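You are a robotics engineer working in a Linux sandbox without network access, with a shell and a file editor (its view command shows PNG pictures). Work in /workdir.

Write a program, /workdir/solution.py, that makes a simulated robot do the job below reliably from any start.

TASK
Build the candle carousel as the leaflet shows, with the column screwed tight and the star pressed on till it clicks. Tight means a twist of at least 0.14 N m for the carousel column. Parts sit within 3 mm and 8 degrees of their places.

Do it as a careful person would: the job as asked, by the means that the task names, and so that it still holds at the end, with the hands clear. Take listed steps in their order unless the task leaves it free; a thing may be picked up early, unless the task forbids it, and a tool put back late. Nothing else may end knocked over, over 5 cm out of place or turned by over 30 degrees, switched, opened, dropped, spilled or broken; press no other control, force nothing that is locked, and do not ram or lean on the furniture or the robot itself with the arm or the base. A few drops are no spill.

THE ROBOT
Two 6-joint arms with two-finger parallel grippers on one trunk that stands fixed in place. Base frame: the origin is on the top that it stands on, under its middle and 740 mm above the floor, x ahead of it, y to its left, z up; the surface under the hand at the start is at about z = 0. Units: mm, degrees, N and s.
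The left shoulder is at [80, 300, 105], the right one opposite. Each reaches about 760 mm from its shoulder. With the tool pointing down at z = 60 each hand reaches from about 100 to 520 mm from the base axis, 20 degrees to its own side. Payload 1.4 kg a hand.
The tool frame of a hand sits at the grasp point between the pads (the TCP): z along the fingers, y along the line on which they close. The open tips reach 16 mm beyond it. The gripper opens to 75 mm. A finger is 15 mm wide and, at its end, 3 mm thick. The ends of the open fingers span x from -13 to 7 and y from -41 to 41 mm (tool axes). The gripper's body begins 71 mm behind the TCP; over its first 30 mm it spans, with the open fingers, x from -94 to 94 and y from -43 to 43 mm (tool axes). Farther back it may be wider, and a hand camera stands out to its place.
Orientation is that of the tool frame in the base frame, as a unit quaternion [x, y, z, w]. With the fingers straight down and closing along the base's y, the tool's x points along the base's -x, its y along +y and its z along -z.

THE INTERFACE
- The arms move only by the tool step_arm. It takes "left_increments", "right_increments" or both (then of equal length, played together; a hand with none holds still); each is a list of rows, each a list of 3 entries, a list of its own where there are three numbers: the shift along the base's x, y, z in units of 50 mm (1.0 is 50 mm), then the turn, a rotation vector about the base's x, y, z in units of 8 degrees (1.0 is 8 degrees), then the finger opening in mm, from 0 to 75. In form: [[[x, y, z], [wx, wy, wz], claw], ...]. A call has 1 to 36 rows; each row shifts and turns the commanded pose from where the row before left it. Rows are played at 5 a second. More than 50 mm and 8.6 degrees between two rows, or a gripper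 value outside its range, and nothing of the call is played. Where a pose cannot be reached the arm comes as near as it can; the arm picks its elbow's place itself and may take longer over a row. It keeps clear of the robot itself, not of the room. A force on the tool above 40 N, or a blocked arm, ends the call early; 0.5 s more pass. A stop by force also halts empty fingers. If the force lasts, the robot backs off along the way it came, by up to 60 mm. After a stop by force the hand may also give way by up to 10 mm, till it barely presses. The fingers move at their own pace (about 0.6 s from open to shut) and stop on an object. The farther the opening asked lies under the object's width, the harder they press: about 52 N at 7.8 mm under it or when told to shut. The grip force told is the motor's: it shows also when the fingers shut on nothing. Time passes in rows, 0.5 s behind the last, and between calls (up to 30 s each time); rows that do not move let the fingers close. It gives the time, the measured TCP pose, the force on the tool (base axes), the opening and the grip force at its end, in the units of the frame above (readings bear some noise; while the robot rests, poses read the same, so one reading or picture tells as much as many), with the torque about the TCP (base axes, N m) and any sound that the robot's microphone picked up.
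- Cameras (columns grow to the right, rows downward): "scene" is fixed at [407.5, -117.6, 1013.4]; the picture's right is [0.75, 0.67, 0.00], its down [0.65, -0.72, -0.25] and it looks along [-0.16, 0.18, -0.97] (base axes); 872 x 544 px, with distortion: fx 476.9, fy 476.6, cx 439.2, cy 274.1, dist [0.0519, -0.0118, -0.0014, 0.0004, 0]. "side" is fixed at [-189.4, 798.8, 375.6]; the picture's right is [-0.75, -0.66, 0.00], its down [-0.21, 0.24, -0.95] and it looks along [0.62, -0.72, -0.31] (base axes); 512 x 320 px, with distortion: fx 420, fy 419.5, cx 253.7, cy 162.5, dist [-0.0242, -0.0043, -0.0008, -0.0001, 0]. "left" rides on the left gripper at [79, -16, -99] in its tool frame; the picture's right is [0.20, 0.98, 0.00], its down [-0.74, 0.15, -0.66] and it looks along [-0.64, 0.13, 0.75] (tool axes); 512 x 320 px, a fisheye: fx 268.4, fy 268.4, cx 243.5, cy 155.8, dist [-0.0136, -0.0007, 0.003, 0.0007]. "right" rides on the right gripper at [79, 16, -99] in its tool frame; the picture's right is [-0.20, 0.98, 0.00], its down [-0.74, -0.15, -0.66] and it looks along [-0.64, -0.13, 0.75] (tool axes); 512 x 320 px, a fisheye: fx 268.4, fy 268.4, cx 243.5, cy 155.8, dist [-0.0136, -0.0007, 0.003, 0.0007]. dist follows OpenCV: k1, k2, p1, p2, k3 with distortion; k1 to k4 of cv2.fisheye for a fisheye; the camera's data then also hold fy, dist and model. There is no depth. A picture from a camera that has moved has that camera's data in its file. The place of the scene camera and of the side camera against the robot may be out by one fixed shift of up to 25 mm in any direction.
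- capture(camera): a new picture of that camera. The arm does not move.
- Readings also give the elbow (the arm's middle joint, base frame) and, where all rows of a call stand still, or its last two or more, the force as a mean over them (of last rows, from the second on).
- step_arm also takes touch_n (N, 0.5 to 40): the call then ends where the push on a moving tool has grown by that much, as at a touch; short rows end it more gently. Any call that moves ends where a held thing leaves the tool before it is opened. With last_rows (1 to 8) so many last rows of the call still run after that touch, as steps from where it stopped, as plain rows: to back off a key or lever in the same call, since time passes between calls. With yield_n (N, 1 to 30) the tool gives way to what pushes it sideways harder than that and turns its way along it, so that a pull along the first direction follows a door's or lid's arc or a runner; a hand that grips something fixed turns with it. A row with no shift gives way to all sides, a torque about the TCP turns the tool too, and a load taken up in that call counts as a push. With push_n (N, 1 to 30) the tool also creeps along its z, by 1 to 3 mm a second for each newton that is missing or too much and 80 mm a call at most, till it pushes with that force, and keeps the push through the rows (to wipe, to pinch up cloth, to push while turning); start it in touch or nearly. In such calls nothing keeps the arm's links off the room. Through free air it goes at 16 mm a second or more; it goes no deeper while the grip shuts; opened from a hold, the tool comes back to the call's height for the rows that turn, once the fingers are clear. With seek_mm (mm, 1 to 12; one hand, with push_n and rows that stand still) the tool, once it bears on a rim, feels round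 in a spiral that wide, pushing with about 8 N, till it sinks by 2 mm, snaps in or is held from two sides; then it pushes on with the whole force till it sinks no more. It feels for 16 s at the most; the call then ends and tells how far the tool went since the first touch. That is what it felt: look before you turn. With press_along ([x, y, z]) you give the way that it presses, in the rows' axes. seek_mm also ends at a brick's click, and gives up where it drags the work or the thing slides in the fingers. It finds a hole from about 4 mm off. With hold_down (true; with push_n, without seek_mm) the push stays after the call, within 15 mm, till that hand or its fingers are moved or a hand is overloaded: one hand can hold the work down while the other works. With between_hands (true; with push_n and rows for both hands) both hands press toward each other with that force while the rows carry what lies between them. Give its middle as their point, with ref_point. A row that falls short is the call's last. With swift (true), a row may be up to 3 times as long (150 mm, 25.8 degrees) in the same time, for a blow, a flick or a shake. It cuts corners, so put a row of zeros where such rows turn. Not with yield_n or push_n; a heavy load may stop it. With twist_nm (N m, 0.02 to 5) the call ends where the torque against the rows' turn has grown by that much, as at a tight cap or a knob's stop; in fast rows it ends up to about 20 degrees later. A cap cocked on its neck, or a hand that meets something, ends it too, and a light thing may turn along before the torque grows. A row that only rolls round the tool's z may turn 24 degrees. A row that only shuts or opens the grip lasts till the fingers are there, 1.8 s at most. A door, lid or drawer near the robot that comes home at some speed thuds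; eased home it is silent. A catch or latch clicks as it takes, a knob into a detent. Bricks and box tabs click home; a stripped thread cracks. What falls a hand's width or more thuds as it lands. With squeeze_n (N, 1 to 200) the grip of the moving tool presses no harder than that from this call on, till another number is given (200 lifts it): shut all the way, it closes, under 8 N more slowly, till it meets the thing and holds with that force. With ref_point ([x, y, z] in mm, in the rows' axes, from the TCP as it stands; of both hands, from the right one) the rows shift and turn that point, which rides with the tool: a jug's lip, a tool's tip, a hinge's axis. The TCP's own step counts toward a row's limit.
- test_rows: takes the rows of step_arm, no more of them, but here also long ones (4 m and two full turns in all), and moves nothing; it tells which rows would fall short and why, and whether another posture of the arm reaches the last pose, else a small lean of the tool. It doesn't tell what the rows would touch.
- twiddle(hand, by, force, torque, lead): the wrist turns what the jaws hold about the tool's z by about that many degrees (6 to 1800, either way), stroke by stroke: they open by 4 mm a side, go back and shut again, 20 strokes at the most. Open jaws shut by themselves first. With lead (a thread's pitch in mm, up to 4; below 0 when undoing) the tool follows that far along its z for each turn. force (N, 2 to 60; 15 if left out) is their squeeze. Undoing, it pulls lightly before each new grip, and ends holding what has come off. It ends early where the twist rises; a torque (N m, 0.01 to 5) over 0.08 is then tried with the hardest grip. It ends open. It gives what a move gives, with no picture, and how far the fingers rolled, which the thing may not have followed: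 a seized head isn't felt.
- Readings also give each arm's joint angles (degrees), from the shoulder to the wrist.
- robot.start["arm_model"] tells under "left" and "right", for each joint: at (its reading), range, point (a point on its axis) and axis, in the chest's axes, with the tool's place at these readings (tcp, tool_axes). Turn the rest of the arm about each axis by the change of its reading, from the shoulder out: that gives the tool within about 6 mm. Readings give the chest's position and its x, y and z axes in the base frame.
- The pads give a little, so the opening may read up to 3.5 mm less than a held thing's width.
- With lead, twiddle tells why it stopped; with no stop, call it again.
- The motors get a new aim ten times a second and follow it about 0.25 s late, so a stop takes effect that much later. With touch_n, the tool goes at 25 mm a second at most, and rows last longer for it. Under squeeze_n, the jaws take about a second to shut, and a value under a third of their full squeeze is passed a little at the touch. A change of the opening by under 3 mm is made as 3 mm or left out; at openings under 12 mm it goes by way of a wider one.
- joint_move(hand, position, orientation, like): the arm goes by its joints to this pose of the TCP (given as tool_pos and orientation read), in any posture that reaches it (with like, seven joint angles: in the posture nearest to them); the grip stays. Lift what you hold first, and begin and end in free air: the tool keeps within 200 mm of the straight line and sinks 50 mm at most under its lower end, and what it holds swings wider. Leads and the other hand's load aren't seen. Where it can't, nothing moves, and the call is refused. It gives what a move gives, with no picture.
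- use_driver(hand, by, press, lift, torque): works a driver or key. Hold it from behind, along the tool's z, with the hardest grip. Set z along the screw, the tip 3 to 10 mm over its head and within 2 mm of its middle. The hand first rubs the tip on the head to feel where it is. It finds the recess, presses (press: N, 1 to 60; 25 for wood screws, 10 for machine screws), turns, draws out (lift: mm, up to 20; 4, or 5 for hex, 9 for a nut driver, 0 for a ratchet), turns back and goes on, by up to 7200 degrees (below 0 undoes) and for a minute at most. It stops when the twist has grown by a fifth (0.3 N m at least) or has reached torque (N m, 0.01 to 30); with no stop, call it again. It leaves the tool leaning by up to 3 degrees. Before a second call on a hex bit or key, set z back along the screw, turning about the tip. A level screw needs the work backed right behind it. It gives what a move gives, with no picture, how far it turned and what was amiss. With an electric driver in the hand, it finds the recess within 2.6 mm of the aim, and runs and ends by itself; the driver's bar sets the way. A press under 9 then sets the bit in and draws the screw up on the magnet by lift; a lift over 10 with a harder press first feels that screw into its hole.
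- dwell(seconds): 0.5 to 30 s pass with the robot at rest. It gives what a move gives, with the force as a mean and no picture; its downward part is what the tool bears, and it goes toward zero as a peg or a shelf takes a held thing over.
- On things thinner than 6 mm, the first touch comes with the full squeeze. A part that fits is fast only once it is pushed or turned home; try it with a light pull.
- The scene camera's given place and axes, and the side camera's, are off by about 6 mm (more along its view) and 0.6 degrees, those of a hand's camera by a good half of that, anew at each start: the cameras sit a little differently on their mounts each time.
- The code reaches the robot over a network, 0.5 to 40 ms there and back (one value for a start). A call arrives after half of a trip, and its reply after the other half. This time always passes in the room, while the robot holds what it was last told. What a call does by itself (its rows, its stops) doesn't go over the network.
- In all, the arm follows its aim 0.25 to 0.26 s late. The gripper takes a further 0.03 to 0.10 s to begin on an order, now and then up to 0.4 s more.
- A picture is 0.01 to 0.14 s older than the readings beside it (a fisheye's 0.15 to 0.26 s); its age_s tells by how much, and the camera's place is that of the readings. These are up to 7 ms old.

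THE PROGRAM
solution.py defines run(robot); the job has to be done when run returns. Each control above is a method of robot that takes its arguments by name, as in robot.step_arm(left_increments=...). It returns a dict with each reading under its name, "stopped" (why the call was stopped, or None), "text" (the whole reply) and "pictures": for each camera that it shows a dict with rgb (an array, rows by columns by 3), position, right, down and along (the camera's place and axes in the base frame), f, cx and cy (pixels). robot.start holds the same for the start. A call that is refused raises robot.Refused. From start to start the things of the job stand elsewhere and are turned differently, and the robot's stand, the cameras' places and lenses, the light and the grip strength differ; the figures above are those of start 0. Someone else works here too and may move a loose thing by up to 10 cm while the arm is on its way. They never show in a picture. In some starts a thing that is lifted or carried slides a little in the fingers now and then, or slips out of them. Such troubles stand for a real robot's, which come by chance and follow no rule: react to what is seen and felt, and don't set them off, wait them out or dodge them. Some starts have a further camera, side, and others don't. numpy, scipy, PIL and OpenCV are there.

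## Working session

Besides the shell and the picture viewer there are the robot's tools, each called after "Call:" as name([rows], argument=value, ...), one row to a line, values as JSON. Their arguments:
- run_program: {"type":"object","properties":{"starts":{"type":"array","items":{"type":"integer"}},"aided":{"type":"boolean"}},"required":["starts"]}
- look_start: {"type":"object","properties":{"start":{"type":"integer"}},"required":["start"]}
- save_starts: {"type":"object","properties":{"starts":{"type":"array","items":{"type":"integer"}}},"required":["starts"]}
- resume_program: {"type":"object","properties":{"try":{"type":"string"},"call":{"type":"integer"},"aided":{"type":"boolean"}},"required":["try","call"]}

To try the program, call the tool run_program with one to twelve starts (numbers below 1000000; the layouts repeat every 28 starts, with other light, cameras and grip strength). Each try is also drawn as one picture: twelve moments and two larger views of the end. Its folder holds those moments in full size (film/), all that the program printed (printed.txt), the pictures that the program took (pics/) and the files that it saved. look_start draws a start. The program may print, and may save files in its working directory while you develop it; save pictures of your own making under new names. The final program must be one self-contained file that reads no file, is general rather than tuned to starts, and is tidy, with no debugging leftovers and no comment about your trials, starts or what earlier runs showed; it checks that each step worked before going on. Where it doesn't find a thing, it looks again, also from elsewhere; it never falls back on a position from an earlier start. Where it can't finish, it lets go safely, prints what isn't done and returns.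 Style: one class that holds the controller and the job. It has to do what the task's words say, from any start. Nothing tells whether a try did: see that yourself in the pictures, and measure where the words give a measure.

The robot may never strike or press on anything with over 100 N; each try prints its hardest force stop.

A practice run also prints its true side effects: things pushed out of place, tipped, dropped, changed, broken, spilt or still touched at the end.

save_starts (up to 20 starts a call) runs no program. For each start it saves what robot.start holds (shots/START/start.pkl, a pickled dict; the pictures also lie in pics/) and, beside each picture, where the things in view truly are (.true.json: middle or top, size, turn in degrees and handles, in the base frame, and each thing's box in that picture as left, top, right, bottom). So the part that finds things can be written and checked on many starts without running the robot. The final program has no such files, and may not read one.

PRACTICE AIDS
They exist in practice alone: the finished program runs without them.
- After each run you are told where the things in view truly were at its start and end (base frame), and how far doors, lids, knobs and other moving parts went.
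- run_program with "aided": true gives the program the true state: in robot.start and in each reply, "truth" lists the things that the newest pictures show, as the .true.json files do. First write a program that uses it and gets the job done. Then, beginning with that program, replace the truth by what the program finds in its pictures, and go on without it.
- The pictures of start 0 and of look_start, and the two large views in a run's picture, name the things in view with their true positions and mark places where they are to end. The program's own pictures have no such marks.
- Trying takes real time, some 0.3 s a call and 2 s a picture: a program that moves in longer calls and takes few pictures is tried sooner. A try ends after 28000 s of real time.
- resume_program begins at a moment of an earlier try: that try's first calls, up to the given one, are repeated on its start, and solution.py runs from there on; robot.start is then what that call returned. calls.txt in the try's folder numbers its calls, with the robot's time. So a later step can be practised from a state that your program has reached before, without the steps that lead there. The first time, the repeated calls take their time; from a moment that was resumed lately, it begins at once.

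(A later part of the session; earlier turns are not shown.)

```bash
cd /workdir && cat src/f_job.py
```

```text
    # ------------------------------------------------------------ planning

    def grip_costs(self, hand, part, poses, around, lift, mask, askew=0):
        """The cost of each grip (where the mask is set) on a part at each pose, with the way to and from it."""
        tools = poses[:, None] @ grips(part.kind, askew)[mask]
        rows = np.stack([tools, tools @ frame(-45 * UP), frame(lift * UP) @ tools], 2)
        costs = np.full((len(poses),) + mask.shape, np.inf)
        if mask.any():
            costs[:, mask] = self.strain(hand, rows, around, part.kind.width + 18, low=True)
        return self.varied(costs)

    @staticmethod
    def alike(costs, period):
        """Each grip's least cost when the part may be turned about its axis by its period."""
        return np.tile(costs.reshape(*costs.shape[:-1], -1, period // 15).min(-2), 360 // period)

    def plan(self, part, seat):
        """Chooses a hand and a grip that bring a part to its seat, or else to a stop from where one can."""
        fit, loose, plans, ends = fitting(part.kind), not self.entered(part, seat), [], []
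        here, period = self.pose(part)[None], part.kind.period if loose else 360
        seats = self.pose(seat.host) @ seat.poses if loose else self.place_of(part, seat)[None]
        skews, best_skews = np.array([0] if part.parent else [0, -14, 14, -28, 28]), {}
        for hand in self.hands:
            around = self.surroundings(hand, [part], self.folded(self.other(hand)))
            taking = [self.grip_costs(hand, part, here, around, 30 * loose, fit & fitting(part.kind, askew), askew)[0]
                      + abs(askew) / 2 for askew in skews]
            taking, best_skews[hand.side] = np.min(taking, 0), skews[np.argmin(taking, 0)]
            giving = self.grip_costs(hand, part, seats, around, seat.above * loose, fit)
            giving = self.alike(giving + seat.costs[:len(seats), None, None], period).min(0)
            giving += seat.tilt_costs[:, None] + 1.5 * self.troubles.count(hand)
            plans.append((taking + giving, hand, None))
            ends.append((hand, around, taking, giving))
        if min(plan[0].min() for plan in plans) > 7:
            stops = self.stops(part) if loose else seats @ turn(np.arange(-75, 76, 15))
            onward = np.min([(self.grip_costs(hand, part, stops, around, 30 * loose, fit & np.isfinite(giving)) + giving).min((1, 2))
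                             for hand, around, _, giving in ends], 0)
            for hand, around, taking, _ in ends:
                useful = fit & np.isfinite(self.alike(taking, period))
                leaving = self.alike(self.grip_costs(hand, part, stops, around, 30 * loose, useful), period)
                plans += [(rest + (taking + costs) / 3 + 3, hand, stop) for rest, costs, stop in zip(onward, leaving, stops)]
        costs, hand, stop = min(plans, key=lambda plan: plan[0].min())
        if np.isinf(costs.min()):
            raise RuntimeError(f"no grip brings the {part.name} to its place")
        best = np.unravel_index(costs.argmin(), costs.shape)
        return hand, grips(part.kind, best_skews[hand.side][best])[best], stop

    def stops(self, part):
        """Free places on the mat where a part can be put down, upright or lying as it does."""
        body, mat = part.kind.body, self.pose(self.mat)
        dice = np.random.default_rng(1)
        lying = min(part.kind.rests, key=lambda tilt: abs(np.cos(tilt * RAD) - self.pose(part)[2, 2]))
        tilts = dice.choice([part.kind.rests[0], lying, lying], 600)
        poses = turn(dice.uniform(0, 360, 600)) @ turn(tilts, (1, 0, 0)) @ frame(-body.middle)
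        poses[:, :3, 3] += carry(mat, dice.uniform((-390, -140, 8), (390, 140, 8), (600, 3)))
        poses[:, 2, 3] += mat[2, 3] + 8 - carry(poses, body.skin)[..., 2].min(1)
        skins = carry(poses, body.skin[::5])
        free = self.surroundings(self.left, [part]).tree.query(skins, distance_upper_bound=40)[0].min(1) > 25
        free &= (abs(carry(inv(mat), skins)[..., :2]) < (385, 135)).all((1, 2))
        free &= norm(poses[:, :2, 3] - self.pose(self.dish)[:2, 3]) > 110
        return poses[free][:100]

    def turned_to_suit(self, hand, poses, lift, costs=0.0):
        """Of the poses in which the held part may be put down, the one that suits the arm best."""
        part = hand.held
        poses = poses @ turn(np.arange(0, 360, part.kind.period))[:, None]
        tools = poses @ inv(part.local)
        rows = np.stack([tools, tools @ frame(-40 * UP), frame(lift * UP) @ tools], 2)
        around = self.surroundings(hand, other_at=self.folded(self.other(hand)))
        costs = costs + self.strain(hand, rows, around, part.kind.width + 16, low=True, spare=2)
        return poses.reshape(-1, 4, 4)[costs.argmin()] if np.isfinite(costs.min()) else None

    # ------------------------------------------------------------ handling

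    def pick(self, hand, part, grip):
        """Takes a part, looking at it on the way in."""
        self.park(self.other(hand))
        self.grip(hand, part.kind.width + 18)
        self.travel(hand, self.angles(hand, self.pose(part) @ grip @ frame(-45 * UP)))
        self.look([hand], part, search=part)
        tools = self.pose(part) @ grip @ frame(-np.outer((4, 25), UP))
        if np.isinf(self.strain(hand, tools[None], self.surroundings(hand, [part]), hand.opening, low=True, spare=2)[0]):
            raise RuntimeError(f"the {part.name} needs another grip")
        self.slide(hand, self.pose(part) @ grip @ frame(-16 * UP))
        self.look([hand], part)
        self.slide(hand, self.pose(part) @ grip @ frame(-3 * UP), 4)
        self.home_in(hand, part, grip)
        self.grip(hand, 0, squeeze_n=20)
        self.take_over(hand, part)

    def lift(self, hand):
        self.slide(hand, frame(30 * UP) @ self.pose(hand), 5)
        self.check_hold(hand)
        self.look([hand], hand.held)

    def home_in(self, hand, part, grip):
        """Trims the open hand into a grip."""
        weights = np.diag(1 / np.array([1.3, 1.3, 1.1, 2, 2, 2]))
        for _ in range(3):
            self.trim(hand, self.angles(hand, self.pose(part) @ grip), PAD, weights)
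            self.look([hand], part)
            if norm(carry(self.pose(hand), PAD) - carry(self.pose(part) @ grip, PAD)) < 2.2:
                return

    def take_over(self, hand, part):
        """Takes a part as held: the pads have drawn its axis into their middle plane."""
        if not self.between_pads(hand, part):
            raise RuntimeError(f"the {hand.name} has missed the {part.name}")
        hand.held = part
        self.attach(part, hand, self.pose(part))
        axis, origin = part.local[:3, 2], part.local[:3, 3]
        middle = origin + axis * ((PAD - origin) @ axis)
        part.local = frame(middle * (1, 0, 1), swing(axis, unit(axis * (1, 0, 1)))) @ frame(-middle) @ part.local
        self.loosen(part, (1, 0.3, 1, 0.7, 2, 2), PAD, afresh=True)

    @staticmethod
    def between_pads(hand, part):
        return -4.5 < hand.gap - part.kind.width < 1.3

    def check_hold(self, hand):
        if not self.between_pads(hand, hand.held):
            raise RuntimeError(f"the {hand.held.name} has slipped from the {hand.name}")

    def release(self, hand, host=None):
        """Opens the fingers and draws them back."""
        part, hand.held = hand.held, None
        self.attach(part, host, self.pose(part))
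        self.grip(hand, part.kind.width + 16)
        self.slide(hand, self.pose(hand) @ frame(-40 * UP), 6)

    def put_down(self, hand, stops):
        """Sets the held part down on the mat, at the best of some places."""
        part, stop = hand.held, self.turned_to_suit(hand, stops, 30)
        if stop is None:
            raise RuntimeError(f"no place to put the {part.name} down")
        self.travel(hand, self.angles(hand, frame(30 * UP) @ stop @ inv(part.local)))
        self.look([hand], part)
        self.check_hold(hand)
        self.slide(hand, frame(7 * UP) @ stop @ inv(part.local))
        self.slide(hand, frame(-3 * UP) @ stop @ inv(part.local), 2.5, free=False)
        self.release(hand)
        self.lay(part, self.pose(part))
        self.look([hand], part)

    def place_of(self, part, seat):
        """The pose on a seat that is nearest to a part's."""
        T = self.pose(part)
        places = [unspun(part.kind, place, T) for place in self.pose(seat.host) @ seat.poses]
        return min(places, key=lambda place: norm(place[:3, 3] - T[:3, 3]) - 30 * place[:3, 0] @ T[:3, 0])

    def aim_of(self, hand, seat, height):
        """The hand's pose that has its part so high over the seat."""
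        return self.place_of(hand.held, seat) @ frame(height * UP) @ inv(hand.held.local)

    def offset(self, part, seat):
        """Where a part's foot is against its seat."""
        return (inv(self.place_of(part, seat)) @ self.pose(part))[:3, 3]

    def entered(self, part, seat):
        offset = self.offset(part, seat)
        return offset[2] < seat.entry - 2.5 and norm(offset[:2]) < (2.5 if offset[2] > seat.entry - 5 else 5)

    def line_up(self, hand, seat):
        """Trims the hand till the shoulder alone would lower its part into the seat's mouth.

        After each miss it aims a little to another side.
        """
        part, ahead = hand.held, unit((self.pose(hand) - self.pose(hand.eye))[:2, 3])
        aside = frame((*DITHER[part.misses % len(DITHER)] @ [ahead, ahead[::-1] * (-1, 1)], 0))
        for _ in range(14):
            self.loosen(part, (0.3, 0.1, 0.3, 0.15, 0.4, 0.3), PAD)
            self.look(self.hands, seat.host, part)
            self.check_hold(hand)
            goal = self.angles(hand, aside @ self.aim_of(hand, seat, seat.entry - 0.5))
            mouth = carry(part.local, seat.mouth * UP)
            arc = jacobian(hand.arm, goal, carry(forward(hand.arm, goal)[0], mouth))[:3, 1]
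            goal[1] += 7 / arc[2]
            weights = np.eye(6)
            weights[:2, 2] = -arc[:2] / arc[2]
            weights /= np.array([0.75, 0.75, 2.5, 1.4, 1.4, 2.5])[:, None]
            if not self.trim(hand, goal, mouth, weights, 10):
                return arc[2]
        raise RuntimeError(f"the {part.name} does not come into line")

    def come_over(self, hand, seat):
        """Brings the held part over its seat, and the other hand's camera to the side of it."""
        part = hand.held
        lift, back = grid((20, 0, 45), (70, 45, 20, 0)).T
        for near in (False, True):
            pose = self.turned_to_suit(hand, self.pose(seat.host) @ seat.poses, seat.above, seat.costs)
            if pose is None:
                raise RuntimeError(f"the {part.name} sits badly in the {hand.name}")
            chosen, tool = inv(self.pose(seat.host)) @ pose, pose @ inv(part.local)
            if not near:
                tools = frame(np.outer(seat.above + lift, UP)) @ tool @ frame(-np.outer(back, UP))
                costs = self.strain(hand, tools[:, None], self.surroundings(hand), load=self.load(hand), wish=30)
                self.travel(hand, self.angles(hand, tools[np.argmin(costs - back / 40)]))
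                self.check_hold(hand)
                self.look([hand], part)
        self.stand_by(hand, seat, pose)
        self.travel(hand, self.angles(hand, frame(seat.above * UP) @ self.pose(seat.host) @ chosen @ inv(part.local)))

    def stand_by(self, hand, seat, pose):
        """Lets the other hand watch the seat, across the working hand's line of sight."""
        other, tool = self.other(hand), pose @ inv(hand.held.local)
        way = np.vstack([self.angles(hand, np.array([frame(seat.above * UP) @ tool, tool, tool @ frame(-50 * UP)])), hand.q])
        target = carry(pose, (max(seat.entry - 20, seat.entry / 2) + seat.mouth) * UP)
        sight = target - (frame(seat.entry * UP) @ tool @ hand.eye.local)[:3, 3]
        self.watch(other, target, (220, 260, 300), (18, 30, 8, 42), sight, way, [seat.host])
        self.review(self.hands, self.dish, seat.host)

    def review(self, hands, *wanted):
        """Looks at the carousel after a touch.

        A part may have given in the fingers, the dish may have shifted, and the yoke rocks and spins freely.
        """
        self.loosen(self.dish, (0.8, 0.8, 0.05, 0.15, 0.15, 0.7))
        for thing in self.things:
            if self.rides_on(thing.parent, self.column):
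                self.loosen(thing, (0.2, 0.2, 0.1, 1, 1, 2))
            elif thing.parent in self.hands:
                self.loosen(thing, (0.7, 0.2, 0.7, 0.5, 1.5, 1), PAD)
        self.look(hands, *wanted, search=self.yoke in wanted and self.yoke.parent is self.column and self.yoke)

    def enter(self, hand, seat):
        """Lowers the held part into the mouth of its seat."""
        part, rate = hand.held, self.line_up(hand, seat)
        drop = self.offset(part, seat)[2] - seat.entry + 3
        path = list(hand.q + np.outer(np.linspace(0.25, 1, 4), (0, -drop / rate, 0, 0, 0, 0)))
        deeper = [self.angles(hand, self.aim_of(hand, seat, seat.entry - depth)) for depth in (3, 5, 7, 9)]
        self.follow(hand, path + [path[-1] + q - deeper[0] for q in deeper[1:]], free=False)
        if seat.host is not self.yoke:
            self.press(hand, carry(part.local, seat.mouth * UP), (3, 5, 8), lambda: self.offset(part, seat)[2] < seat.entry - 4)
        self.review(self.hands, seat.host, part)

    def lower(self, hand, seat):
        """Guides a part down to its seat for as long as it is seen to have entered.

        A bell takes the yoke round to its proper place, but stays short of bearing on it, which could
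        throw the other bell off.
        """
        part, before, rocking = hand.held, np.inf, seat.host is self.yoke
        turning, depth = (self.yoke, 1.5) if rocking else (part, -3)
        for step in range(9):
            self.check_hold(hand)
            height, T = self.offset(part, seat)[2], self.pose(turning)
            twist = angle(T[:3, 2], T[:3, 0], self.place_of(turning, turning.seat)[:3, 0])
            down = (step or rocking) and (height < depth + 4.5 or before - 0.5 < height < 6)
            if down and abs(twist) < 2 or not self.entered(part, seat):
                return
            aim, before = self.aim_of(hand, seat, height - 25 if height > 32 else depth), height
            self.slide(hand, T @ turn(twist * rocking) @ inv(T) @ aim, 3, free=False)
            self.review(self.hands, seat.host, part)

    def insert(self, hand, seat):
        """Gets the held part down on its seat, lifting it off again after a miss."""
        part = hand.held
        for _ in range(5):
            if not self.entered(part, seat):
                self.enter(hand, seat)
            self.lower(hand, seat)
            if self.entered(part, seat):
                return
            part.misses += 1
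            self.slide(hand, self.aim_of(hand, seat, seat.entry + 12), 4, free=False)
            self.review(self.hands, seat.host, part)
        raise RuntimeError(f"the {part.name} does not go in")

    def fetch(self, part, seat):
        """Gets a part into a hand that can bring it to its seat."""
        for _ in range(4):
            hand, grip, stop = self.plan(part, seat)
            self.worker, loose = hand, not self.entered(part, seat)
            self.pick(hand, part, grip)
            if loose:
                self.lift(hand)
            if stop is None:
                return hand
            if loose:
                self.put_down(hand, stop[None])
            else:
                self.slide(hand, stop @ inv(part.local), 4, free=False)
                self.release(hand, seat.host)
                self.look([hand], part)
        raise RuntimeError(f"the {part.name} can't be brought to its place")

    # ------------------------------------------------------------ screwing and pressing

    def circle(self, hand, column, by, down=0.0, **options):
        """Takes the hand round the column's axis, bearing down a little."""
        T, t = self.pose(column), np.linspace(0, 1, int(abs(by) / 5) + 3)[1:]
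        tools = frame(-np.outer(np.minimum(4 * t, 1) * down, UP)) @ T @ turn(by * t) @ inv(T) @ self.pose(hand)
        return self.follow(hand, self.angles(hand, tools), **options)

    def sweep(self, hand, column):
        """How far the hand can go round the column, to the left and to the right."""
        T, turns = self.pose(column), np.arange(-120, 121, 5)
        tools = T @ turn(turns) @ inv(T) @ self.pose(hand)
        costs = self.strain(hand, tools[:, None], self.surroundings(hand, [column]), 45)
        blocked = np.r_[-125, turns[costs > 3.5], 125]
        return blocked[blocked > 0].min() - 5, blocked[blocked < 0].max() + 5

    def centre(self, column):
        """The thread keeps the column upright in the middle of the dish; only its height is open."""
        column.local = frame(column.local[2, 3] * UP)
        self.loosen(column, (0.2, 0.2, 0.7, 0.2, 0.2, 0.01), afresh=True)

    def regrip(self, hand, column, grip, squeeze):
        """Lets the column go, goes back round it and takes it anew; returns the turn that is then free."""
        self.grip(hand, column.kind.width + 18)
        self.centre(column)
        self.loosen(self.dish, (1.5, 1.5, 0.05, 0.1, 0.1, 3))
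        back, forth = self.sweep(hand, column)
        self.circle(hand, column, back - max(back - forth - 125, 0) / 2)
        self.look(self.hands, self.dish, column, search=self.dish)
        inside_column = inv(self.pose(column)) @ self.pose(hand)
        grip = turn(angle(UP, grip[:3, 1], inside_column[:3, 1])) @ grip
        self.trim(hand, self.angles(hand, self.pose(column) @ grip), PAD, np.diag(1 / np.array([1.5, 1.5, 3, 2, 2, 2])))
        self.grip(hand, 0, squeeze_n=squeeze)
        if not self.between_pads(hand, column):
            raise RuntimeError(f"the column is not in the {hand.name}")
        return min(-self.sweep(hand, column)[1], 125)

    def screw(self, hand, column):
        """Runs the column down its stud with a light grip, then tightens it till the twist is measured."""
        grip, hand.held = min(grips(column.kind)[:, 0], key=lambda T: norm(T[2, :3] - column.local[:3, 2])), None
        self.attach(column, self.dish, self.pose(column))
        for _ in range(30):
            free = self.regrip(hand, column, grip, 16)
            if column.local[2, 3] < 14.9:
                break
            self.circle(hand, column, -free, 4, free=False)
        for _ in range(6):
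            self.grip(hand, 0, squeeze_n=36)
            twists = []
            for _ in range(int(free / 7)):
                self.circle(hand, column, -7, 6, free=False)
                twists.append(hand.torque[2])
                if len(twists) >= 5 and np.mean(twists[-5:]) > 0.2:
                    hand.held = column
                    self.attach(column, hand, self.pose(column))
                    self.fastened.append(column)
                    return
            free = self.regrip(hand, column, grip, 36)
        raise RuntimeError("the column does not get tight")

    def click(self, hand, star):
        """Presses the star straight down, ever harder, till it clicks."""
        self.park(self.other(hand))
        self.grip(hand, 0, squeeze_n=200)
        self.press(hand, star.local[:3, 3], range(4, 37, 3), lambda: self.clicks)
        self.follow(hand, [hand.q], free=False)
        if self.clicks:
            self.fastened.append(star)

    # ------------------------------------------------------------ the job

    def vacant(self, part, host, places):
        """The places on a host that no other thing has taken; only the part's own if it is at one."""
        def at(thing, place):
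            return norm((inv(self.pose(host) @ place) @ self.pose(thing))[:2, 3]) < 8 and not thing.lost
        others = [thing for thing in self.things if thing.kind is part.kind and thing is not part and thing.parent is host]
        places = [place for place in places if not any(at(thing, place) for thing in others)]
        return [place for place in places if at(part, place)] or places

    def seat_of(self, part):
        """A part's seat as the leaflet shows it: the yoke between the cups, the vanes and the star in line with it."""
        def distance(host, place):
            return norm((self.pose(host) @ place)[:3, 3] - self.left.arm.points[0])
        if part is self.column:
            return seat_on(self.dish, frame(18 * UP), 8, tilts=(50, 60, 66))
        if part in self.candles:
            cups = self.vacant(part, self.dish, frame([(x, y, 8) for x, y in CUPS]))
            return seat_on(self.dish, max(cups, key=lambda cup: distance(self.dish, cup)), 18)
        if part in self.bells:
            return seat_on(self.yoke, self.vacant(part, self.yoke, frame([(50.5, 0, 6.7), (-50.5, 0, 6.7)])), 11.3, 11)
        if part is self.yoke:
            bar = min(turn((0, 90)), key=lambda T: abs(
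                distance(self.column, T @ frame((50, 0, 0))) - distance(self.column, T @ frame((-50, 0, 0)))))
            return part.seat if part.parent is self.column else seat_on(self.column, frame(100 * UP) @ bar, 78)
        if part.kind is KINDS["star by its faces"]:
            return seat_on(self.column, frame(68.5 * UP) @ self.yoke.seat.poses, 9.5, tilts=(35, 48, 74))
        if part is self.star:
            spins = np.array([0, -15, 15, -30, 30])
            return seat_on(self.column, frame(72 * UP) @ self.yoke.seat.poses @ turn(spins), 6,
                           tilts=(-20, 80, 90), costs=abs(spins) / 25)
        height = 120 if part is self.collar else 142
        return seat_on(self.column, frame(height * UP), 178 - height)

    def mount(self, part):
        """Brings a part from wherever it is onto its seat, fastens it if it has to be, and lets it go."""
        host = self.seat_of(part).host
        for thing in (self.dish, host):
            if thing.lost:
                self.find(thing)
        hand = part.parent if part.parent in self.hands else None
        if not hand:
            self.find(part)
            if part is self.star:
                part.kind = KINDS["star by its faces" if part.parent is self.column else "star"]
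                self.clicks *= part.parent is self.column
        seat = part.seat = self.seat_of(part)
        if not self.fault(part):
            return
        hand = hand or self.fetch(part, seat)
        if self.entered(part, seat):
            self.stand_by(hand, seat, self.place_of(part, seat))
        else:
            self.come_over(hand, seat)
        self.insert(hand, seat)
        if part is self.column:
            self.screw(hand, part)
        if part.kind is KINDS["star by its faces"]:
            self.click(hand, part)
        self.release(hand, seat.host)
        if part is self.column:
            self.centre(part)
            seat.poses[0] = part.local
        else:
            self.loosen(part, (1, 1, 1.5, 1, 1, 3 * (part.kind.period > 15) + 0.01), afresh=True)
        self.loosen(self.dish, (2, 2, 0.05, 0.1, 0.1, 4))
        self.review(self.hands, seat.host, part)

    def fault(self, part):
        """What is wrong with a part, if anything."""
        if part.lost or not part.seat or part.parent is not part.seat.host or not self.entered(part, part.seat):
            return "is not mounted"
        if part in (self.column, self.star) and part not in self.fastened:
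            return "is not fast"
        misfit = inv(self.place_of(part, part.seat)) @ self.pose(part)
        if norm(misfit[:3, 3]) > 2.6 or (abs(rotvec(misfit[:3, :3])) > (6, 6, 4.5)).any():
            return "does not sit true"
        return None

    def back_off(self, put_down):
        """Frees the hands after some trouble. A part that has slipped out may be on its seat or on the table."""
        for hand in self.hands:
            part = hand.held
            if part and not self.between_pads(hand, part):
                hand.held, part.lost = None, True
                if norm(self.offset(part, part.seat)[:2]) < 6:
                    self.attach(part, part.seat.host, self.place_of(part, part.seat))
                else:
                    self.lay(part, frame((*self.pose(part)[:2, 3], 8)))
            if not hand.held and not hand.opening:
                self.grip(hand, min(hand.gap + 16, 75))
            if hand.held and put_down and not self.entered(part, part.seat):
                self.park(self.other(hand))
                self.put_down(hand, self.stops(part))

    def complete(self, part):
        """Works on a part till it sits as it should, or the attempts are used up."""
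        self.worker, self.troubles = None, []
        while self.fault(part) and part.attempts < 9:
            part.attempts += 1
            try:
                if self.troubles:
                    self.back_off(len(self.troubles) % 2 == 0)
                self.mount(part)
            except Exception as trouble:
                print(f"{part.name}: {trouble}")
                self.troubles.append(self.worker)
        if self.fault(part) == "is not mounted" or any(hand.held for hand in self.hands):
            raise RuntimeError(f"the {part.name} can't be mounted")

    def inspect(self, parts):
        """Looks the carousel over from both sides."""
        for hand in self.hands:
            self.park(self.other(hand))
            if self.watch(hand, carry(self.pose(self.column), 90 * UP), (330, 380, 280), (22, 32, 12), without=parts):
                with suppress(RuntimeError):
                    self.review([hand], self.dish, *parts[::-1])

    def build(self):
        """Takes the leaflet's steps in their order, and puts right what a later step has upset."""
        self.survey()
        self.candles.sort(key=lambda candle: self.pose(candle)[1, 3])
        begun = []
        for step in ([self.column], self.candles, [self.yoke], self.bells, [self.collar], [self.wheel], [self.star]):
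            begun += step
            for part in step + begun:
                self.complete(part)
            if begun[-1] in (self.bells[-1], self.star):
                self.inspect(begun)
                for part in begun:
                    self.complete(part)

    def let_go(self, hand):
        """Leaves what a hand still holds on its seat or on the mat, and folds the arm away."""
        with suppress(Exception):
            self.back_off(True)
        with suppress(Exception):
            if hand.held:
                seat = hand.held.seat
                if not self.entered(hand.held, seat):
                    lowest = carry(self.pose(hand.held), hand.held.kind.body.skin)[:, 2].min()
                    self.slide(hand, frame((4 - lowest) * UP) @ self.pose(hand), free=False, touch_n=8)
                self.release(hand, seat.host if self.entered(hand.held, seat) else None)
        with suppress(Exception):
            self.park(hand)

    def run(self):
        try:
            self.build()
        except Exception as trouble:
            print(f"Stopped: {trouble}")
        for hand in self.hands:
            self.let_go(hand)
        faults = [f"the {part.name} {self.fault(part)}" for part in self.things if part.kind.hold and self.fault(part)]
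        print("Not done: " + ", ".join(faults) if faults else "The carousel is built.")


def run(robot):
    CarouselBuilder(robot).run()
```

```bash
cd /workdir && cat src/d_move.py
```

```text
    # ------------------------------------------------------------ room to move

    def angles(self, hand, T):
        """The joint readings at which the hand is truly at T."""
        offset, sag, play = hand.errors
        q = inverse(hand.arm, inv(hand.parent.local) @ T @ inv(hand.local)) - offset - play
        return q - sag * loads(hand.arm, q)

    def balls(self, hand, q, opening=None, load=None):
        """Balls that cover the arm, the hand and its load (a thing and its pose in the hand).

        The fingers' heels are covered also where they are once the fingers have shut on a part.
        """
        opening = hand.gap if opening is None else opening
        offset, sag, _ = hand.errors
        tool, points, axes = forward(hand.arm, q + offset + sag * loads(hand.arm, q))
        finger = np.vstack([FINGER_BALLS, FINGER_BALLS[-8:] - (0, 9, 0, 0)]) + (0, opening / 2, 0, 0)
        own = [finger, finger * (1, -1, 1, 1), PALM_BALLS, CAMERA_BALLS * (1, -hand.sign, 1, 1)]
        if load is not None:
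            skin = carry(load[1], load[0].kind.body.skin)
            own.append(np.c_[skin, np.ones(len(skin))][::len(skin) // 40 + 1])
        own = np.vstack(own)
        links = [points[..., a, :] + t * (points[..., a + 1, :] - points[..., a, :])
                 for a, t in [(0, 0), *product((1, 2), (0, 0.2, 0.4, 0.6, 0.8)), (3, 0), (3, 1)]]
        centres = np.concatenate([carry(tool @ hand.local, own[:, :3]), np.stack(links, -2)], -2)
        return carry(hand.parent.local, centres), np.r_[own[:, 3], np.full(len(links), 43.0)]

    def other(self, hand):
        return self.right if hand is self.left else self.left

    def load(self, hand):
        return hand.held and (hand.held, hand.held.local)

    def surroundings(self, hand, without=(), other_at=None):
        """What a hand has to keep clear of: the things, the mast and the other arm at some angles."""
        skins = [carry(self.pose(thing), thing.kind.body.skin) for thing in self.things
                 if thing.parent not in self.hands and thing is not self.mat and thing not in without]
        other = self.other(hand)
        centres, radii = self.balls(other, np.atleast_2d(other.q if other_at is None else other_at), 75, self.load(other))
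        kept = (radii > 11) | (np.arange(len(radii)) % 8 == 0)
        robot = np.c_[centres[:, kept].reshape(-1, 3), np.tile(radii[kept], len(centres))]
        return Record(tree=cKDTree(np.vstack(skins)), robot=robot, margin=9 if self.troubles else 18,
                      mat=inv(self.pose(self.mat)))

    @staticmethod
    def room(around, centres, radii):
        """The distance of each ball from the things and the robot, and from the table or the mat."""
        things = around.tree.query(centres, distance_upper_bound=85)[0]
        mast = norm(centres[..., :2]) - 55
        flat = centres.reshape(-1, 3)
        squares = np.sum(flat ** 2, 1)[:, None] - 2 * flat @ around.robot[:, :3].T + np.sum(around.robot[:, :3] ** 2, 1)
        robot = (np.sqrt(abs(squares)) - around.robot[:, 3]).min(1).reshape(things.shape) - around.margin
        beyond = abs(carry(around.mat, centres) - (0, 0, 4)) - (400, 150, 4)
        ground = np.minimum(centres[..., 2], norm(np.maximum(beyond, 0)) + np.minimum(beyond.max(-1), 0))
        return np.minimum(np.minimum(things, robot), mast) - radii, ground - radii

    def clearance(self, hand, q, around, opening=None, load=None, low=False):
        """The least room round the arm at some angles. With low, the fingers may all but touch the table."""
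        centres, radii = self.balls(hand, q, opening, load)
        things, ground = self.room(around, centres[:, :-13], radii[:-13])
        elbow = self.room(around, centres[:, -10:], radii[-10:])[0]
        own = norm(centres[:, :-13, None] - centres[:, None, -13:-8]).min(2) - radii[:-13] - 55
        ground = ground * np.where(low & (radii[:-13] < 10), 4, 1)
        return np.min([things.min(1), ground.min(1), elbow.min(1), own.min(1)], 0)

    @staticmethod
    def slack(hand, q):
        """How far the joints are from their limits, and from postures that the arm could not take.

        The wrist bends down less far when it is also bent to a side.
        """
        limits = np.minimum(q - hand.arm.limits[0], hand.arm.limits[1] - q).min(-1)
        wrist = 93 - np.minimum(abs(q[..., 4] - 90) / 5, 7) - q[..., 3] - hand.errors[0, 3]
        return np.min([limits, wrist] + [abs(q - posture).max(-1) - 6 for posture in hand.refused], 0)

    def strain(self, hand, poses, around, opening=None, load=None, low=False, wish=14.0, spare=4.0):
        """The cost of each row of tool poses: infinite if one is out of reach or touches something."""
        q = self.angles(hand, poses)
        slack = self.slack(hand, q).min(-1)
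        costs, fit = np.full(slack.shape, np.inf), slack > spare
        if fit.any():
            room = self.clearance(hand, q[fit].reshape(-1, 6), around, opening, load, low).reshape(fit.sum(), -1).min(1)
            wrist = np.sum(((q[fit][:, 0, 4:] - (90, 0)) / (45, 130)) ** 2, 1)
            costs[fit] = np.where(room > spare * 0.6, np.maximum(1 - room / wish, 0) ** 2 * 6 + 8 / slack[fit] + wrist, np.inf)
        return costs

    def varied(self, costs):
        """Costs with some chance in them after a trouble, so that the next attempt goes another way."""
        return costs + self.dice.uniform(0, min(len(self.troubles), 3), costs.shape)

    def way(self, hand, a, b, step):
        """Angles from a to b, so close that no part of the hand goes more than a step between them."""
        moved = norm(np.diff(self.balls(hand, np.linspace(a, b, 4))[0], axis=0)).sum(0).max()
        return np.linspace(a, b, int(max(moved / step, abs(b - a).max() / 6)) + 2)

    def waypoints(self, hand, ends):
        """Joint angles worth passing: drawn back or lifted from either end, folded up, and strewn between."""
        dice = np.random.default_rng(0)
        lift, back = grid((0, 35, 80, 140), (0, 45, 100))[1:].T
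        drawn = frame(np.outer(lift, UP)) @ forward(hand.arm, ends)[0][:, None] @ frame(-np.outer(back, UP))
        folded = np.c_[np.linspace(*ends[:, 0], 3), np.tile(self.folded(hand)[1:], (3, 1))]
        between = ends[0] + dice.uniform(-0.5, 1.5, (130, 1)).clip(0, 1) * (ends[1] - ends[0])
        strewn = between + dice.uniform(0.2, 1.2, (130, 1)) * dice.normal((0, -22, -4, 6, 0, 0), (14, 20, 16, 18, 6, 10), (130, 6))
        points = np.vstack([inverse(hand.arm, drawn).reshape(-1, 6), folded, strewn])
        return points[self.slack(hand, points) > 4]

    def route(self, hand, goal):
        """Corners of a free way in joint space from where the hand is to a goal, if there is one."""
        around, load, ends = self.surroundings(hand), self.load(hand), np.array([hand.q, goal])
        tight, tips = self.clearance(hand, ends, around, load=load), forward(hand.arm, ends)[0][:, :3, 3]

        def clear(q, margin):
            away = norm(forward(hand.arm, q)[0][:, None, :3, 3] - tips)
            return self.clearance(hand, q, around, load=load) > np.minimum((tight - 2 + margin / 150 * away).min(1), margin)

        points = self.waypoints(hand, ends)
        for margin in (22, 10):
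            nodes = np.vstack([ends, points[clear(points, margin)]])
            lengths, passed = norm((nodes[:, None] - nodes) * (6, 6, 5, 3, 2, 1)) + 25, set()
            for _ in range(150):
                before, path = dijkstra(lengths, indices=1, return_predecessors=True)[1], [0]
                while path[-1] > 1 or len(path) == 1:
                    path.append(before[path[-1]])
                if path[-1] < 0:
                    break
                for a, b in zip(path, path[1:]):
                    if (a, b) not in passed and not all(
                            clear(self.way(hand, nodes[a], nodes[b], step), margin).all() for step in (60, 10)):
                        lengths[a, b] = lengths[b, a] = np.inf
                        lengths[[node for node in (a, b) if node > 1]] += 30
                        break
                    passed.add((a, b))
                else:
                    return nodes[path]
        return None

    # ------------------------------------------------------------ moving

    def play(self, hand, commands, **options):
        """Sends commanded joint angles as rows; returns why it stopped, if it did."""
        rows = []
        for T in forward(hand.arm, np.clip(commands, *hand.arm.limits + [[0.5], [-0.5]]))[0]:
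            shift, spin = T[:3, 3] - hand.aim[:3, 3], rotvec(T[:3, :3] @ hand.aim[:3, :3].T)
            count = int(max(norm(shift) / 48, norm(spin) / 8.4)) + 1
            rows += [[(shift / count / 50).tolist(), (spin / count / 8).tolist(), float(hand.opening)]] * count
            hand.aim = T
        for first in range(0, len(rows), 36):
            reply = self.read(self.robot.step_arm(**{hand.side + "_increments": rows[first:first + 36]}, **options))
            self.clicks += len(re.findall("heard.*(click|snap)", reply["text"]))
            if reply["stopped"] or any("out of reach" in key for key in reply):
                hand.aim = forward(hand.arm, hand.q)[0]
                return reply["stopped"] or "out of reach"
        return None

    def follow(self, hand, path, extra=0.0, free=True, **options):
        """Takes the joints along a path, leading each by its sag and friction, and then lets the lead go."""
        start, path = hand.q, np.array([hand.q, *path])
        offset, sag, friction = hand.lag.T
        rests = path - offset - sag * loads(hand.arm, path)
        heading, commands = np.zeros(6), []
        for step, rest in zip(np.diff(path, axis=0), rests[1:]):
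            heading = np.where(abs(step) > 0.01, np.sign(step), heading)
            if not commands:
                commands.append(rests[0] + heading * friction * 0.8)
            commands.append(rest + heading * (friction + extra))
        stopped = self.play(hand, commands + [commands[-1], rests[-1]], **options)
        miss = hand.q - path[-1]
        if stopped == "out of reach" and abs(miss).max() > 1.5:
            hand.refused += [hand.q, path[-1]]
        if free and (stopped not in (None, "out of reach") or abs(miss).max() > 4):
            raise RuntimeError(f"the {hand.name} was held up: {stopped}")
        if free and not stopped:
            self.learn_lag(hand, path[-1] - start, heading, miss - heading * extra)
        return stopped

    @staticmethod
    def learn_lag(hand, moved, heading, miss):
        """Updates each joint's offset, sag and friction from how far it came to rest off its aim."""
        hand.lag_doubt[:, 0, 0] += min(0.008 * norm(moved), 0.3) ** 2 + 0.05 ** 2
        hand.lag_doubt[:, 2, 2] += min(0.002 * norm(moved), 0.05) ** 2
        H = np.c_[np.ones(6), hand.loads, -heading]
        PH = np.einsum("jab,jb->ja", hand.lag_doubt, H)
        gain = PH / (np.sum(PH * H, 1) + SCATTER ** 2)[:, None] * (abs(moved) > 0.3)[:, None]
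        hand.lag += gain * miss.clip(-1.2, 1.2)[:, None]
        hand.lag_doubt -= gain[:, :, None] * PH[:, None]
        hand.lag[:, 0] += 0.4 * miss * (heading == 0)
        bias = hand.lag[:, 0] + hand.lag[:, 1] * hand.loads
        hand.lag[:, 0] += bias.clip(-1.8, 1.8) - bias
        hand.lag[:, 2] = hand.lag[:, 2].clip(0.1, 1.5)

    def travel(self, hand, goal):
        """Goes round everything to some joint angles."""
        if abs(goal - hand.q).max() < 1.5:
            return
        corners, path = self.route(hand, goal), []
        if corners is None:
            raise RuntimeError(f"no free way for the {hand.name}")
        for a, b in zip(corners, corners[1:]):
            t = np.linspace(0, 1, len(self.way(hand, a, b, 32)) + 1)[1:, None]
            path += list(a + (b - a) * (t - np.sin(2 * np.pi * t) / 9))
        self.follow(hand, path)

    def slide(self, hand, T, step=8.0, **options):
        """Takes the hand straight to a pose."""
        start = self.pose(hand)
        change = np.r_[T[:3, 3] - start[:3, 3], rotvec(T[:3, :3] @ start[:3, :3].T)]
        count = int(max(norm(change[:3]) / step, norm(change[3:]) / 5)) + 2
        path = self.angles(hand, np.array([nudge(start, change * t) for t in np.linspace(0, 1, count + 1)[1:]]))
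        if self.slack(hand, path[-1]) < 0:
            raise RuntimeError(f"out of the {hand.name}'s reach")
        return self.follow(hand, path, **options)

    def trim(self, hand, goal, point, weights, tries=8):
        """Steps single joints till the weighted error of a point in the hand is under 1 in every row.

        A joint moves in jumps and sticks again a little off its aim, so as few are moved as will do.
        Returns whether it had to move.
        """
        extra, choices = np.zeros(6), grid(*[(0, 1)] * 6)[1:]
        for attempt in range(tries):
            J = weights @ jacobian(hand.arm, hand.q, carry(forward(hand.arm, hand.q)[0], point))
            error = J @ (goal - hand.q)
            if abs(error).max() < 1:
                return attempt > 0
            used = J * choices[:, None]
            across = np.swapaxes(used, 1, 2)
            steps = np.linalg.solve(across @ used + 0.05 * np.eye(6), (across @ error)[..., None])[..., 0]
            steps = np.sign(steps) * np.maximum(abs(steps), 0.32) * choices
            costs = np.sum((error - steps @ J.T) ** 2, 1) + 0.4 * choices @ np.sum((J * SCATTER) ** 2, 0)
            if abs(error[:3]).max() < 1 and costs.min() > error @ error:
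                return attempt > 0
            step, before = steps[costs.argmin()], hand.q
            self.follow(hand, before + np.outer((1 / 2, 1), step), extra)
            extra = np.where((step != 0) & ((hand.q - before) * np.sign(step) < 0.1), extra + 0.12, 0)
        if abs(J @ (goal - hand.q)).max() > 2.2:
            hand.refused.append(goal)
            raise RuntimeError(f"something is in the way of the {hand.name}")
        return True

    def press(self, hand, point, forces, done):
        """Bears straight down at a point of the hand with one force after another, till a test is passed.

        Each joint is led by as much as it gives under its share, so that the hand keeps its attitude.
        """
        offset, sag, friction = hand.lag.T
        rest = hand.q - offset - sag * hand.loads
        levers = jacobian(hand.arm, hand.q, carry(forward(hand.arm, hand.q)[0], point))[2] / RAD / 1000
        for force in forces:
            lead = -levers * force / STIFFNESS
            if done() or self.play(hand, [rest + lead + np.clip(lead, -friction, friction) / 2] * 2):
                return

    def grip(self, hand, opening, **options):
        hand.opening = opening
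        rows = [[[0, 0, 0], [0, 0, 0], float(opening)]] * (1 if opening else 4)
        self.read(self.robot.step_arm(**{hand.side + "_increments": rows}, **options))

    def stand_off(self, hand, goal):
        """Goes to some joint angles in free air; empty fingers then open wide, out of the camera's way."""
        self.travel(hand, goal)
        if not hand.held and hand.opening < 75:
            self.grip(hand, 75)

    @staticmethod
    def folded(hand, outward=15):
        return np.array([outward * hand.sign * np.sign(hand.arm.axes[0, 2]), -42, 100, 70, 90, 0])

    def park(self, hand, outward=15):
        """Folds an arm up and turns it away from the work."""
        self.stand_off(hand, self.folded(hand, outward))

    def watch(self, hand, target, distances, elevations, across=None, worker_at=None, without=()):
        """Brings a hand's camera to a place with a free view of a point, if so wished across a direction.

        Tells whether there is such a place.
        """
        towards = target - hand.arm.points[0]
        bearing = np.arctan2(towards[1], towards[0]) / RAD
        distance, elevation, azimuth = grid(distances, elevations, bearing + np.arange(-75, 76, 15)).T
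        sights = (turn(azimuth) @ turn(elevation, (0, 1, 0)))[:, :3, 0]
        poses = pointing(azimuth - 8 * hand.sign, 60 - elevation)
        poses[:, :3, 3] = target - distance[:, None] * sights - poses[:, :3, :3] @ hand.eye.local[:3, 3]
        costs = self.strain(hand, poses[:, None], self.surroundings(hand, other_at=worker_at), 75, wish=35)
        around = self.surroundings(hand, without, worker_at)
        around.robot, around.margin = around.robot[around.robot[:, 3] > 11], 0
        rays = target - sights[:, None] * np.arange(25, 200, 8)[:, None]
        costs += np.maximum(12 - self.room(around, rays, 0)[0].min(1), 0) / 2
        costs += abs(distance - distances[0]) / 50 + abs(elevation - elevations[0]) / 25
        if across is not None:
            costs += 6 * (unit(sights[:, :2]) @ unit(across[:2])) ** 2
        for index in np.argsort(self.varied(costs))[:min(np.isfinite(costs).sum(), 12):3]:
            goal = self.angles(hand, poses[index])
            if self.route(hand, goal) is not None:
                self.stand_off(hand, goal)
                return True
        return False
```

```bash
cd /workdir && cat src/b_parts.py; sed -n 1,60p src/a_geometry.py
```

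```text
# ---------------------------------------------------------------- the hand

FINGER_EDGES = (((5.2, 0.42, 16.37), (6.44, 2.53, 14.89), (6.67, 7.37, -12.56), (6.74, 24.85, -54.47),
                 (6.51, 24.97, -61.84), (6.1, 4.5, -61.61)),
                ((4.98, 0.56, 16.05), (6.5, 2.47, 14.92), (6.24, 7.46, -11.51), (6.06, 23.16, -48.85),
                 (4.49, 24.98, -62.42)))
FINGER_BACKS = (((-9.49, 0.07, 13.43), (-53.83, 2.3, -45)), ((-6.83, 0.3, 14.69), (-56.31, 2.09, -45)))
FINGER_BALLS = np.array([(x, y, z, r) for xs, y, z, r in (
    ((3, -4), 1.5, 12.5, 3.8), ((1.5, -10), 2.5, 3, 5.5), ((0, -10, -20), 3.5, -8, 7), ((-2, -16, -31), 6, -22, 9),
    ((-4, -24, -44), 9, -38, 12), ((-7, -30, -52, -72), 12, -60, 15), ((-87,), 12, -65, 13)) for x in xs])
PALM_BALLS = np.array([(x, y, -88, 24) for x in (-74, -44, -14) for y in (-27, 0, 27)]
                      + [(x, y, -74, 12) for x in (-85, -3) for y in (-18, 0, 18)]
                      + [(-44, 0, -125, 35), (-44, 0, -166, 36)])
CAMERA_BALLS = np.array([(82, 16, -102, 14), (58, 14, -106, 8), (38, 12, -108, 8), (18, 10, -110, 8)])
MOUNTS = {"left": frame((79, -16.25, -99.7), rot((-34.33, -27.97, 74.69))),
          "right": frame((78.8, 16.25, -98.8), rot((-29.51, -36.21, 96.8)))}
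PAD = np.array([0.0, 0.0, 12.0])
FRICTION = np.array([0.3, 0.75, 0.65, 0.6, 0.4, 0.4])
STIFFNESS = np.array([1.4, 1.4, 1.4, 0.175, 0.175, 0.175])  # N m a degree
SCATTER = np.array([0.15, 0.22, 0.28, 0.22, 0.16, 0.16])
BACKLASH = np.array([0.17, 0.09, 0.1, 0.12, 0.15, 0.15])


def gripper(side, opening):
    """The fingers and the palm, with the edges that the hand's own camera sees of them."""
    lines, blocks = [], [grid((-94, 8), (-48, 48), (-61, -101)), grid((-76, -12), (-32, 32), (-101, -200))]
    for sign, edge, back in zip((side, -side), FINGER_EDGES, FINGER_BACKS):
        def placed(points):
            return (np.array(points) + (0, opening / 2, 0)) * (1, sign, 1)
        lines += zip(placed(edge), placed(edge[1:]))
        if sign != side or opening > 44:
            lines += zip(placed([edge[0], back[0]]), placed(back))
        waist = grid((7.5, -31), (-0.7, 8.5), (-12,))
        blocks += [placed(np.vstack([waist, grid((7.5, -9.5), (-0.7, 3.5), (17,))])),
                   placed(np.vstack([waist, grid((7.5, -82), (0, 26), (-72,)), grid((7.5, -62), (26,), (-50,))]))]
    return shape(blocks=blocks, lines=lines)


def pointing(azimuth, tilt):
    """The tool pointing down, then tilted forward, then turned to an azimuth."""
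    return turn(azimuth) @ turn(180 - np.asarray(tilt), (0, 1, 0))


# ---------------------------------------------------------------- the things

def polar(radius, bearing):
    return radius * np.cos(bearing * RAD), radius * np.sin(bearing * RAD)


def tube(outer, height):
    return 0, 0, [(4.3, 0), (outer, 0), (outer, height), (4.3, height), (4.3, 0)]


def slab(x, y, thick):
    return [(-x, -y, 0), (x, -y, 0), (x, y, 0), (-x, y, 0)], (0, 0, thick)


def vane(bearing):
    R = rot((0, 0, bearing)) @ rot((25, 0, 0))
    corners = np.array([(9, -3, 0), (56, -13, 0), (62, 0, 0), (56, 13, 0), (9, 3, 0)])
    return corners @ R.T + (0, 0, 6.6), 0.8 * R[:, 2]


def kind(paint, body, period=15, hold=None, width=None, rests=(0,)):
    """period: the turn after which it looks the same (15 for round things); hold: the lowest height that a
    finger may take; width: between the pads; rests: the tilts in which it can lie, the likeliest first."""
    return Record(paint=paint, body=body, period=period, hold=hold, width=width, rests=rests)


def unspun(kind, T, like):
    """The pose T of a thing, turned about its own axis as near to another pose as its symmetry allows."""
    spin = angle(T[:3, 2], T[:3, 0], like[:3, 0])
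    return T @ turn(spin if kind.period == 15 else spin - wrap(spin, kind.period))


CUPS = [polar(62, bearing) for bearing in (45, 135, 225, 315)]
STAR = shape([(0, 0, [(4, 0), (9, 0), (9, 14), (3.6, 23), (0, 23)])],
             [([(x, -2.2, 30.7 + z) for k in range(10) for z, x in [polar(7.6 if k % 2 else 17.3, 36 * k)]], (0, 4.4, 0))])
MAT = [(np.sign(x) * 376 + x, np.sign(y) * 126 + y, 0)
       for x, y in (polar(24, corner + part) for corner in (0, 90, 180, 270) for part in (1, 30, 60, 89))]
CLEAR, FAINT = 0.4, 0.3  # shares of a thing's edges that are seen where it is
DITHER = 1.3 * np.array([(0, 0), (0, 0), (-1, 0), (1, 0), (0, 1), (0, -1), (-2, 0), (2, 0), (-1, 1), (-1, -1), (1, 1), (1, -1)])
HOLES = (-66, -22, 22, 66)
NOWHERE = frame((0, 0, -9000))
KINDS = {
    "mat": kind("blue", shape(plates=[(np.add(MAT, (0, 0, 7.5)), (0, 0, 0.5))]), 180),
    "dish": kind("brass", shape(
        [(0, 0, [(0, 0), (79.6, 0), (86.1, 13.2), (82.9, 13.2), (79, 8.1), (18, 8.1), (15, 14.1), (3.9, 14.1),
                 (3.9, 25), (2.9, 26), (0, 26)])]
        + [(x, y, [(11.4, 8.2), (11.4, 26.2), (9.6, 26.2), (8, 23.9), (8, 8.1)]) for x, y in CUPS]), 90),
    "leaflet": kind("paper", shape(plates=[([(-210, -96, 0), (210, -96, 0), (210, 59, 265), (-210, 59, 265)], (0, -0.5, 0.3))]), 360),
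    "rack": kind("brass", shape(
        [(x, 0, [(14, 4.4), (14, 20), (9.8, 20), (9.8, 4.4)]) for x in HOLES], [slab(85, 24, 4.4)]), 180),
    "candle": kind("red", shape(
        [(0, 0, [(0, 0), (7.5, 0), (7.5, 68), (2.5, 76), (0, 76)])]), hold=46, width=15, rests=(0, 90)),
    "wheel": kind("brass", shape([tube(10, 24)], [vane(45 * k) for k in range(8)]), 45, hold=12, width=20),
    "yoke": kind("brass", shape(
        [tube(11, 20)] + [(x, 0, [(4.7, 3.1), (4.7, 17.7), (2.1, 17.7), (2.1, 27.7), (0.8, 29), (0, 29)]) for x in (-50, 50)],
        [slab(56, 6, 3.1)]), 180, hold=6.5, width=22, rests=(0, 90)),
    "column": kind("brass", shape(
        [(0, 0, [(0, 0), (14, 0), (14, 14), (7.7, 22.7), (7.7, 49.7), (12.5, 56.3), (12.5, 87.5), (8.7, 95.6),
                 (8.7, 100), (3.8, 100), (3.8, 176.3), (2.2, 178), (0, 178)])]), hold=72, width=25, rests=(0, 91)),
    "star": kind("brass", STAR, 180, hold=-6, width=18, rests=(100, 0)),
    "star by its faces": kind("brass", STAR, 180, hold=25.5, width=6, rests=(100, 0)),
    "bell": kind("silver", shape(
        [(0, 0, [(0, 0), (19, 0), (15.2, 9.5), (7, 14), (7, 24), (2.5, 24), (2.5, 5)])]), hold=15, width=14, rests=(0, 117)),
    "collar": kind("green", shape([tube(9, 22)]), hold=7, width=18, rests=(0, 90)),
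}
TILTS = np.array([-114.0, -102, -90, -78, -66, -20, -10, 0, 10, 20, 28, 35, 42, 50, 58, 66, 74, 82, 90, 98, 106, 114])


def grips(kind, askew=0):
    """Tool poses in a part's frame, with the pads on its axis, by tilt and by azimuth.

    Pads that close askew to the axis swing the part into line with them.
    """
    drop = np.maximum(6.5 * np.sin(TILTS * RAD), -7.5 * np.sin(TILTS * RAD)) + 4 * np.cos(TILTS * RAD)
    return (frame(np.outer(kind.hold + drop, UP))[:, None] @ turn(np.arange(0, 360, 15)) @ turn(askew, (1, 0, 0))
            @ pointing(0, TILTS[:, None]) @ frame(-PAD))


def fitting(kind, askew=0):
    """Which grips have room for the hand round the part, and let the fingers shut on its hold alone."""
    finger = FINGER_BALLS + (0, kind.width / 2 + 9, 0, 0)
    balls = np.vstack([finger, finger * (1, -1, 1, 1), PALM_BALLS])
    room = (cKDTree(kind.body.skin).query(carry(grips(kind, askew), balls[:, :3]))[0] - balls[:, 3]).min(-1)
    x, y, z = np.moveaxis(carry(inv(grips(kind)), kind.body.skin), -1, 0)
    caught = (abs(abs(y) - kind.width / 2 - 5.7) < 5) & (z < 16) & (x < 6.5) & (x > 0.78 * z - 20)
    return (room > 1.5) & ~caught.any(-1)


def seat_on(host, poses, entry, mouth=0.0, tilts=(-20, 25, 90), costs=0.0):
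    """Where a part belongs on its host: any of some poses, each at a cost.

    entry: how far it is lowered from the first touch; mouth: how high in the part that touch is;
    tilts: the least, the best and the greatest of the hand.
    """
    poses = np.reshape(poses, (-1, 4, 4))
    tilt_costs = np.where((TILTS >= tilts[0]) & (TILTS <= tilts[2]), ((TILTS - tilts[1]) / 35) ** 2, np.inf)
    return Record(host=host, poses=poses, costs=costs + np.zeros(len(poses)), tilt_costs=tilt_costs,
                  entry=entry, mouth=mouth, above=entry + mouth + 13)

"""Builds the candle carousel with two soft arms, guided by their cameras.

Every part has an edge model. One Kalman filter holds the poses of the parts, the mounts of the
cameras and the errors of the arms, and every picture updates it. One hand brings a part while the
other watches from the side, so that the part is lined up with its seat before it is lowered.
Units: mm, degrees, N.
"""
import re
from contextlib import suppress
from itertools import product
from types import SimpleNamespace as Record

import cv2
import numpy as np
from scipy.sparse.csgraph import dijkstra
from scipy.spatial import ConvexHull, cKDTree
from scipy.spatial.transform import Rotation

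RAD = np.pi / 180
UP = np.array([0.0, 0.0, 1.0])


# ---------------------------------------------------------------- rigid motions

def rot(vector):
    """Rotation matrices of rotation vectors."""
    vector = np.asarray(vector, float) * RAD
    if vector.ndim == 1:
        return cv2.Rodrigues(vector)[0]
    return Rotation.from_rotvec(vector.reshape(-1, 3)).as_matrix().reshape(vector.shape + (3,))


def rotvec(R):
    return Rotation.from_matrix(R).as_rotvec() / RAD


def frame(position=(0, 0, 0), R=np.eye(3)):
    position = np.asarray(position, float)
    T = np.zeros(np.broadcast_shapes(position.shape[:-1], R.shape[:-2]) + (4, 4))
    T[..., :3, :3], T[..., :3, 3], T[..., 3, 3] = R, position, 1
    return T


def turn(angles, axis=UP):
    """Frames turned about an axis through the origin."""
    return frame(R=rot(np.multiply.outer(np.asarray(angles, float), axis)))


def inv(T):
    R = np.swapaxes(T[..., :3, :3], -1, -2)
    return frame(-(R @ T[..., :3, 3:])[..., 0], R)


def carry(T, points):
    """Points of a frame (or of several), given in its parent."""
    points = np.asarray(points, float)
    moved = np.atleast_2d(points) @ np.swapaxes(T[..., :3, :3], -1, -2) + T[..., None, :3, 3]
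    return moved[..., 0, :] if points.ndim == 1 else moved
```

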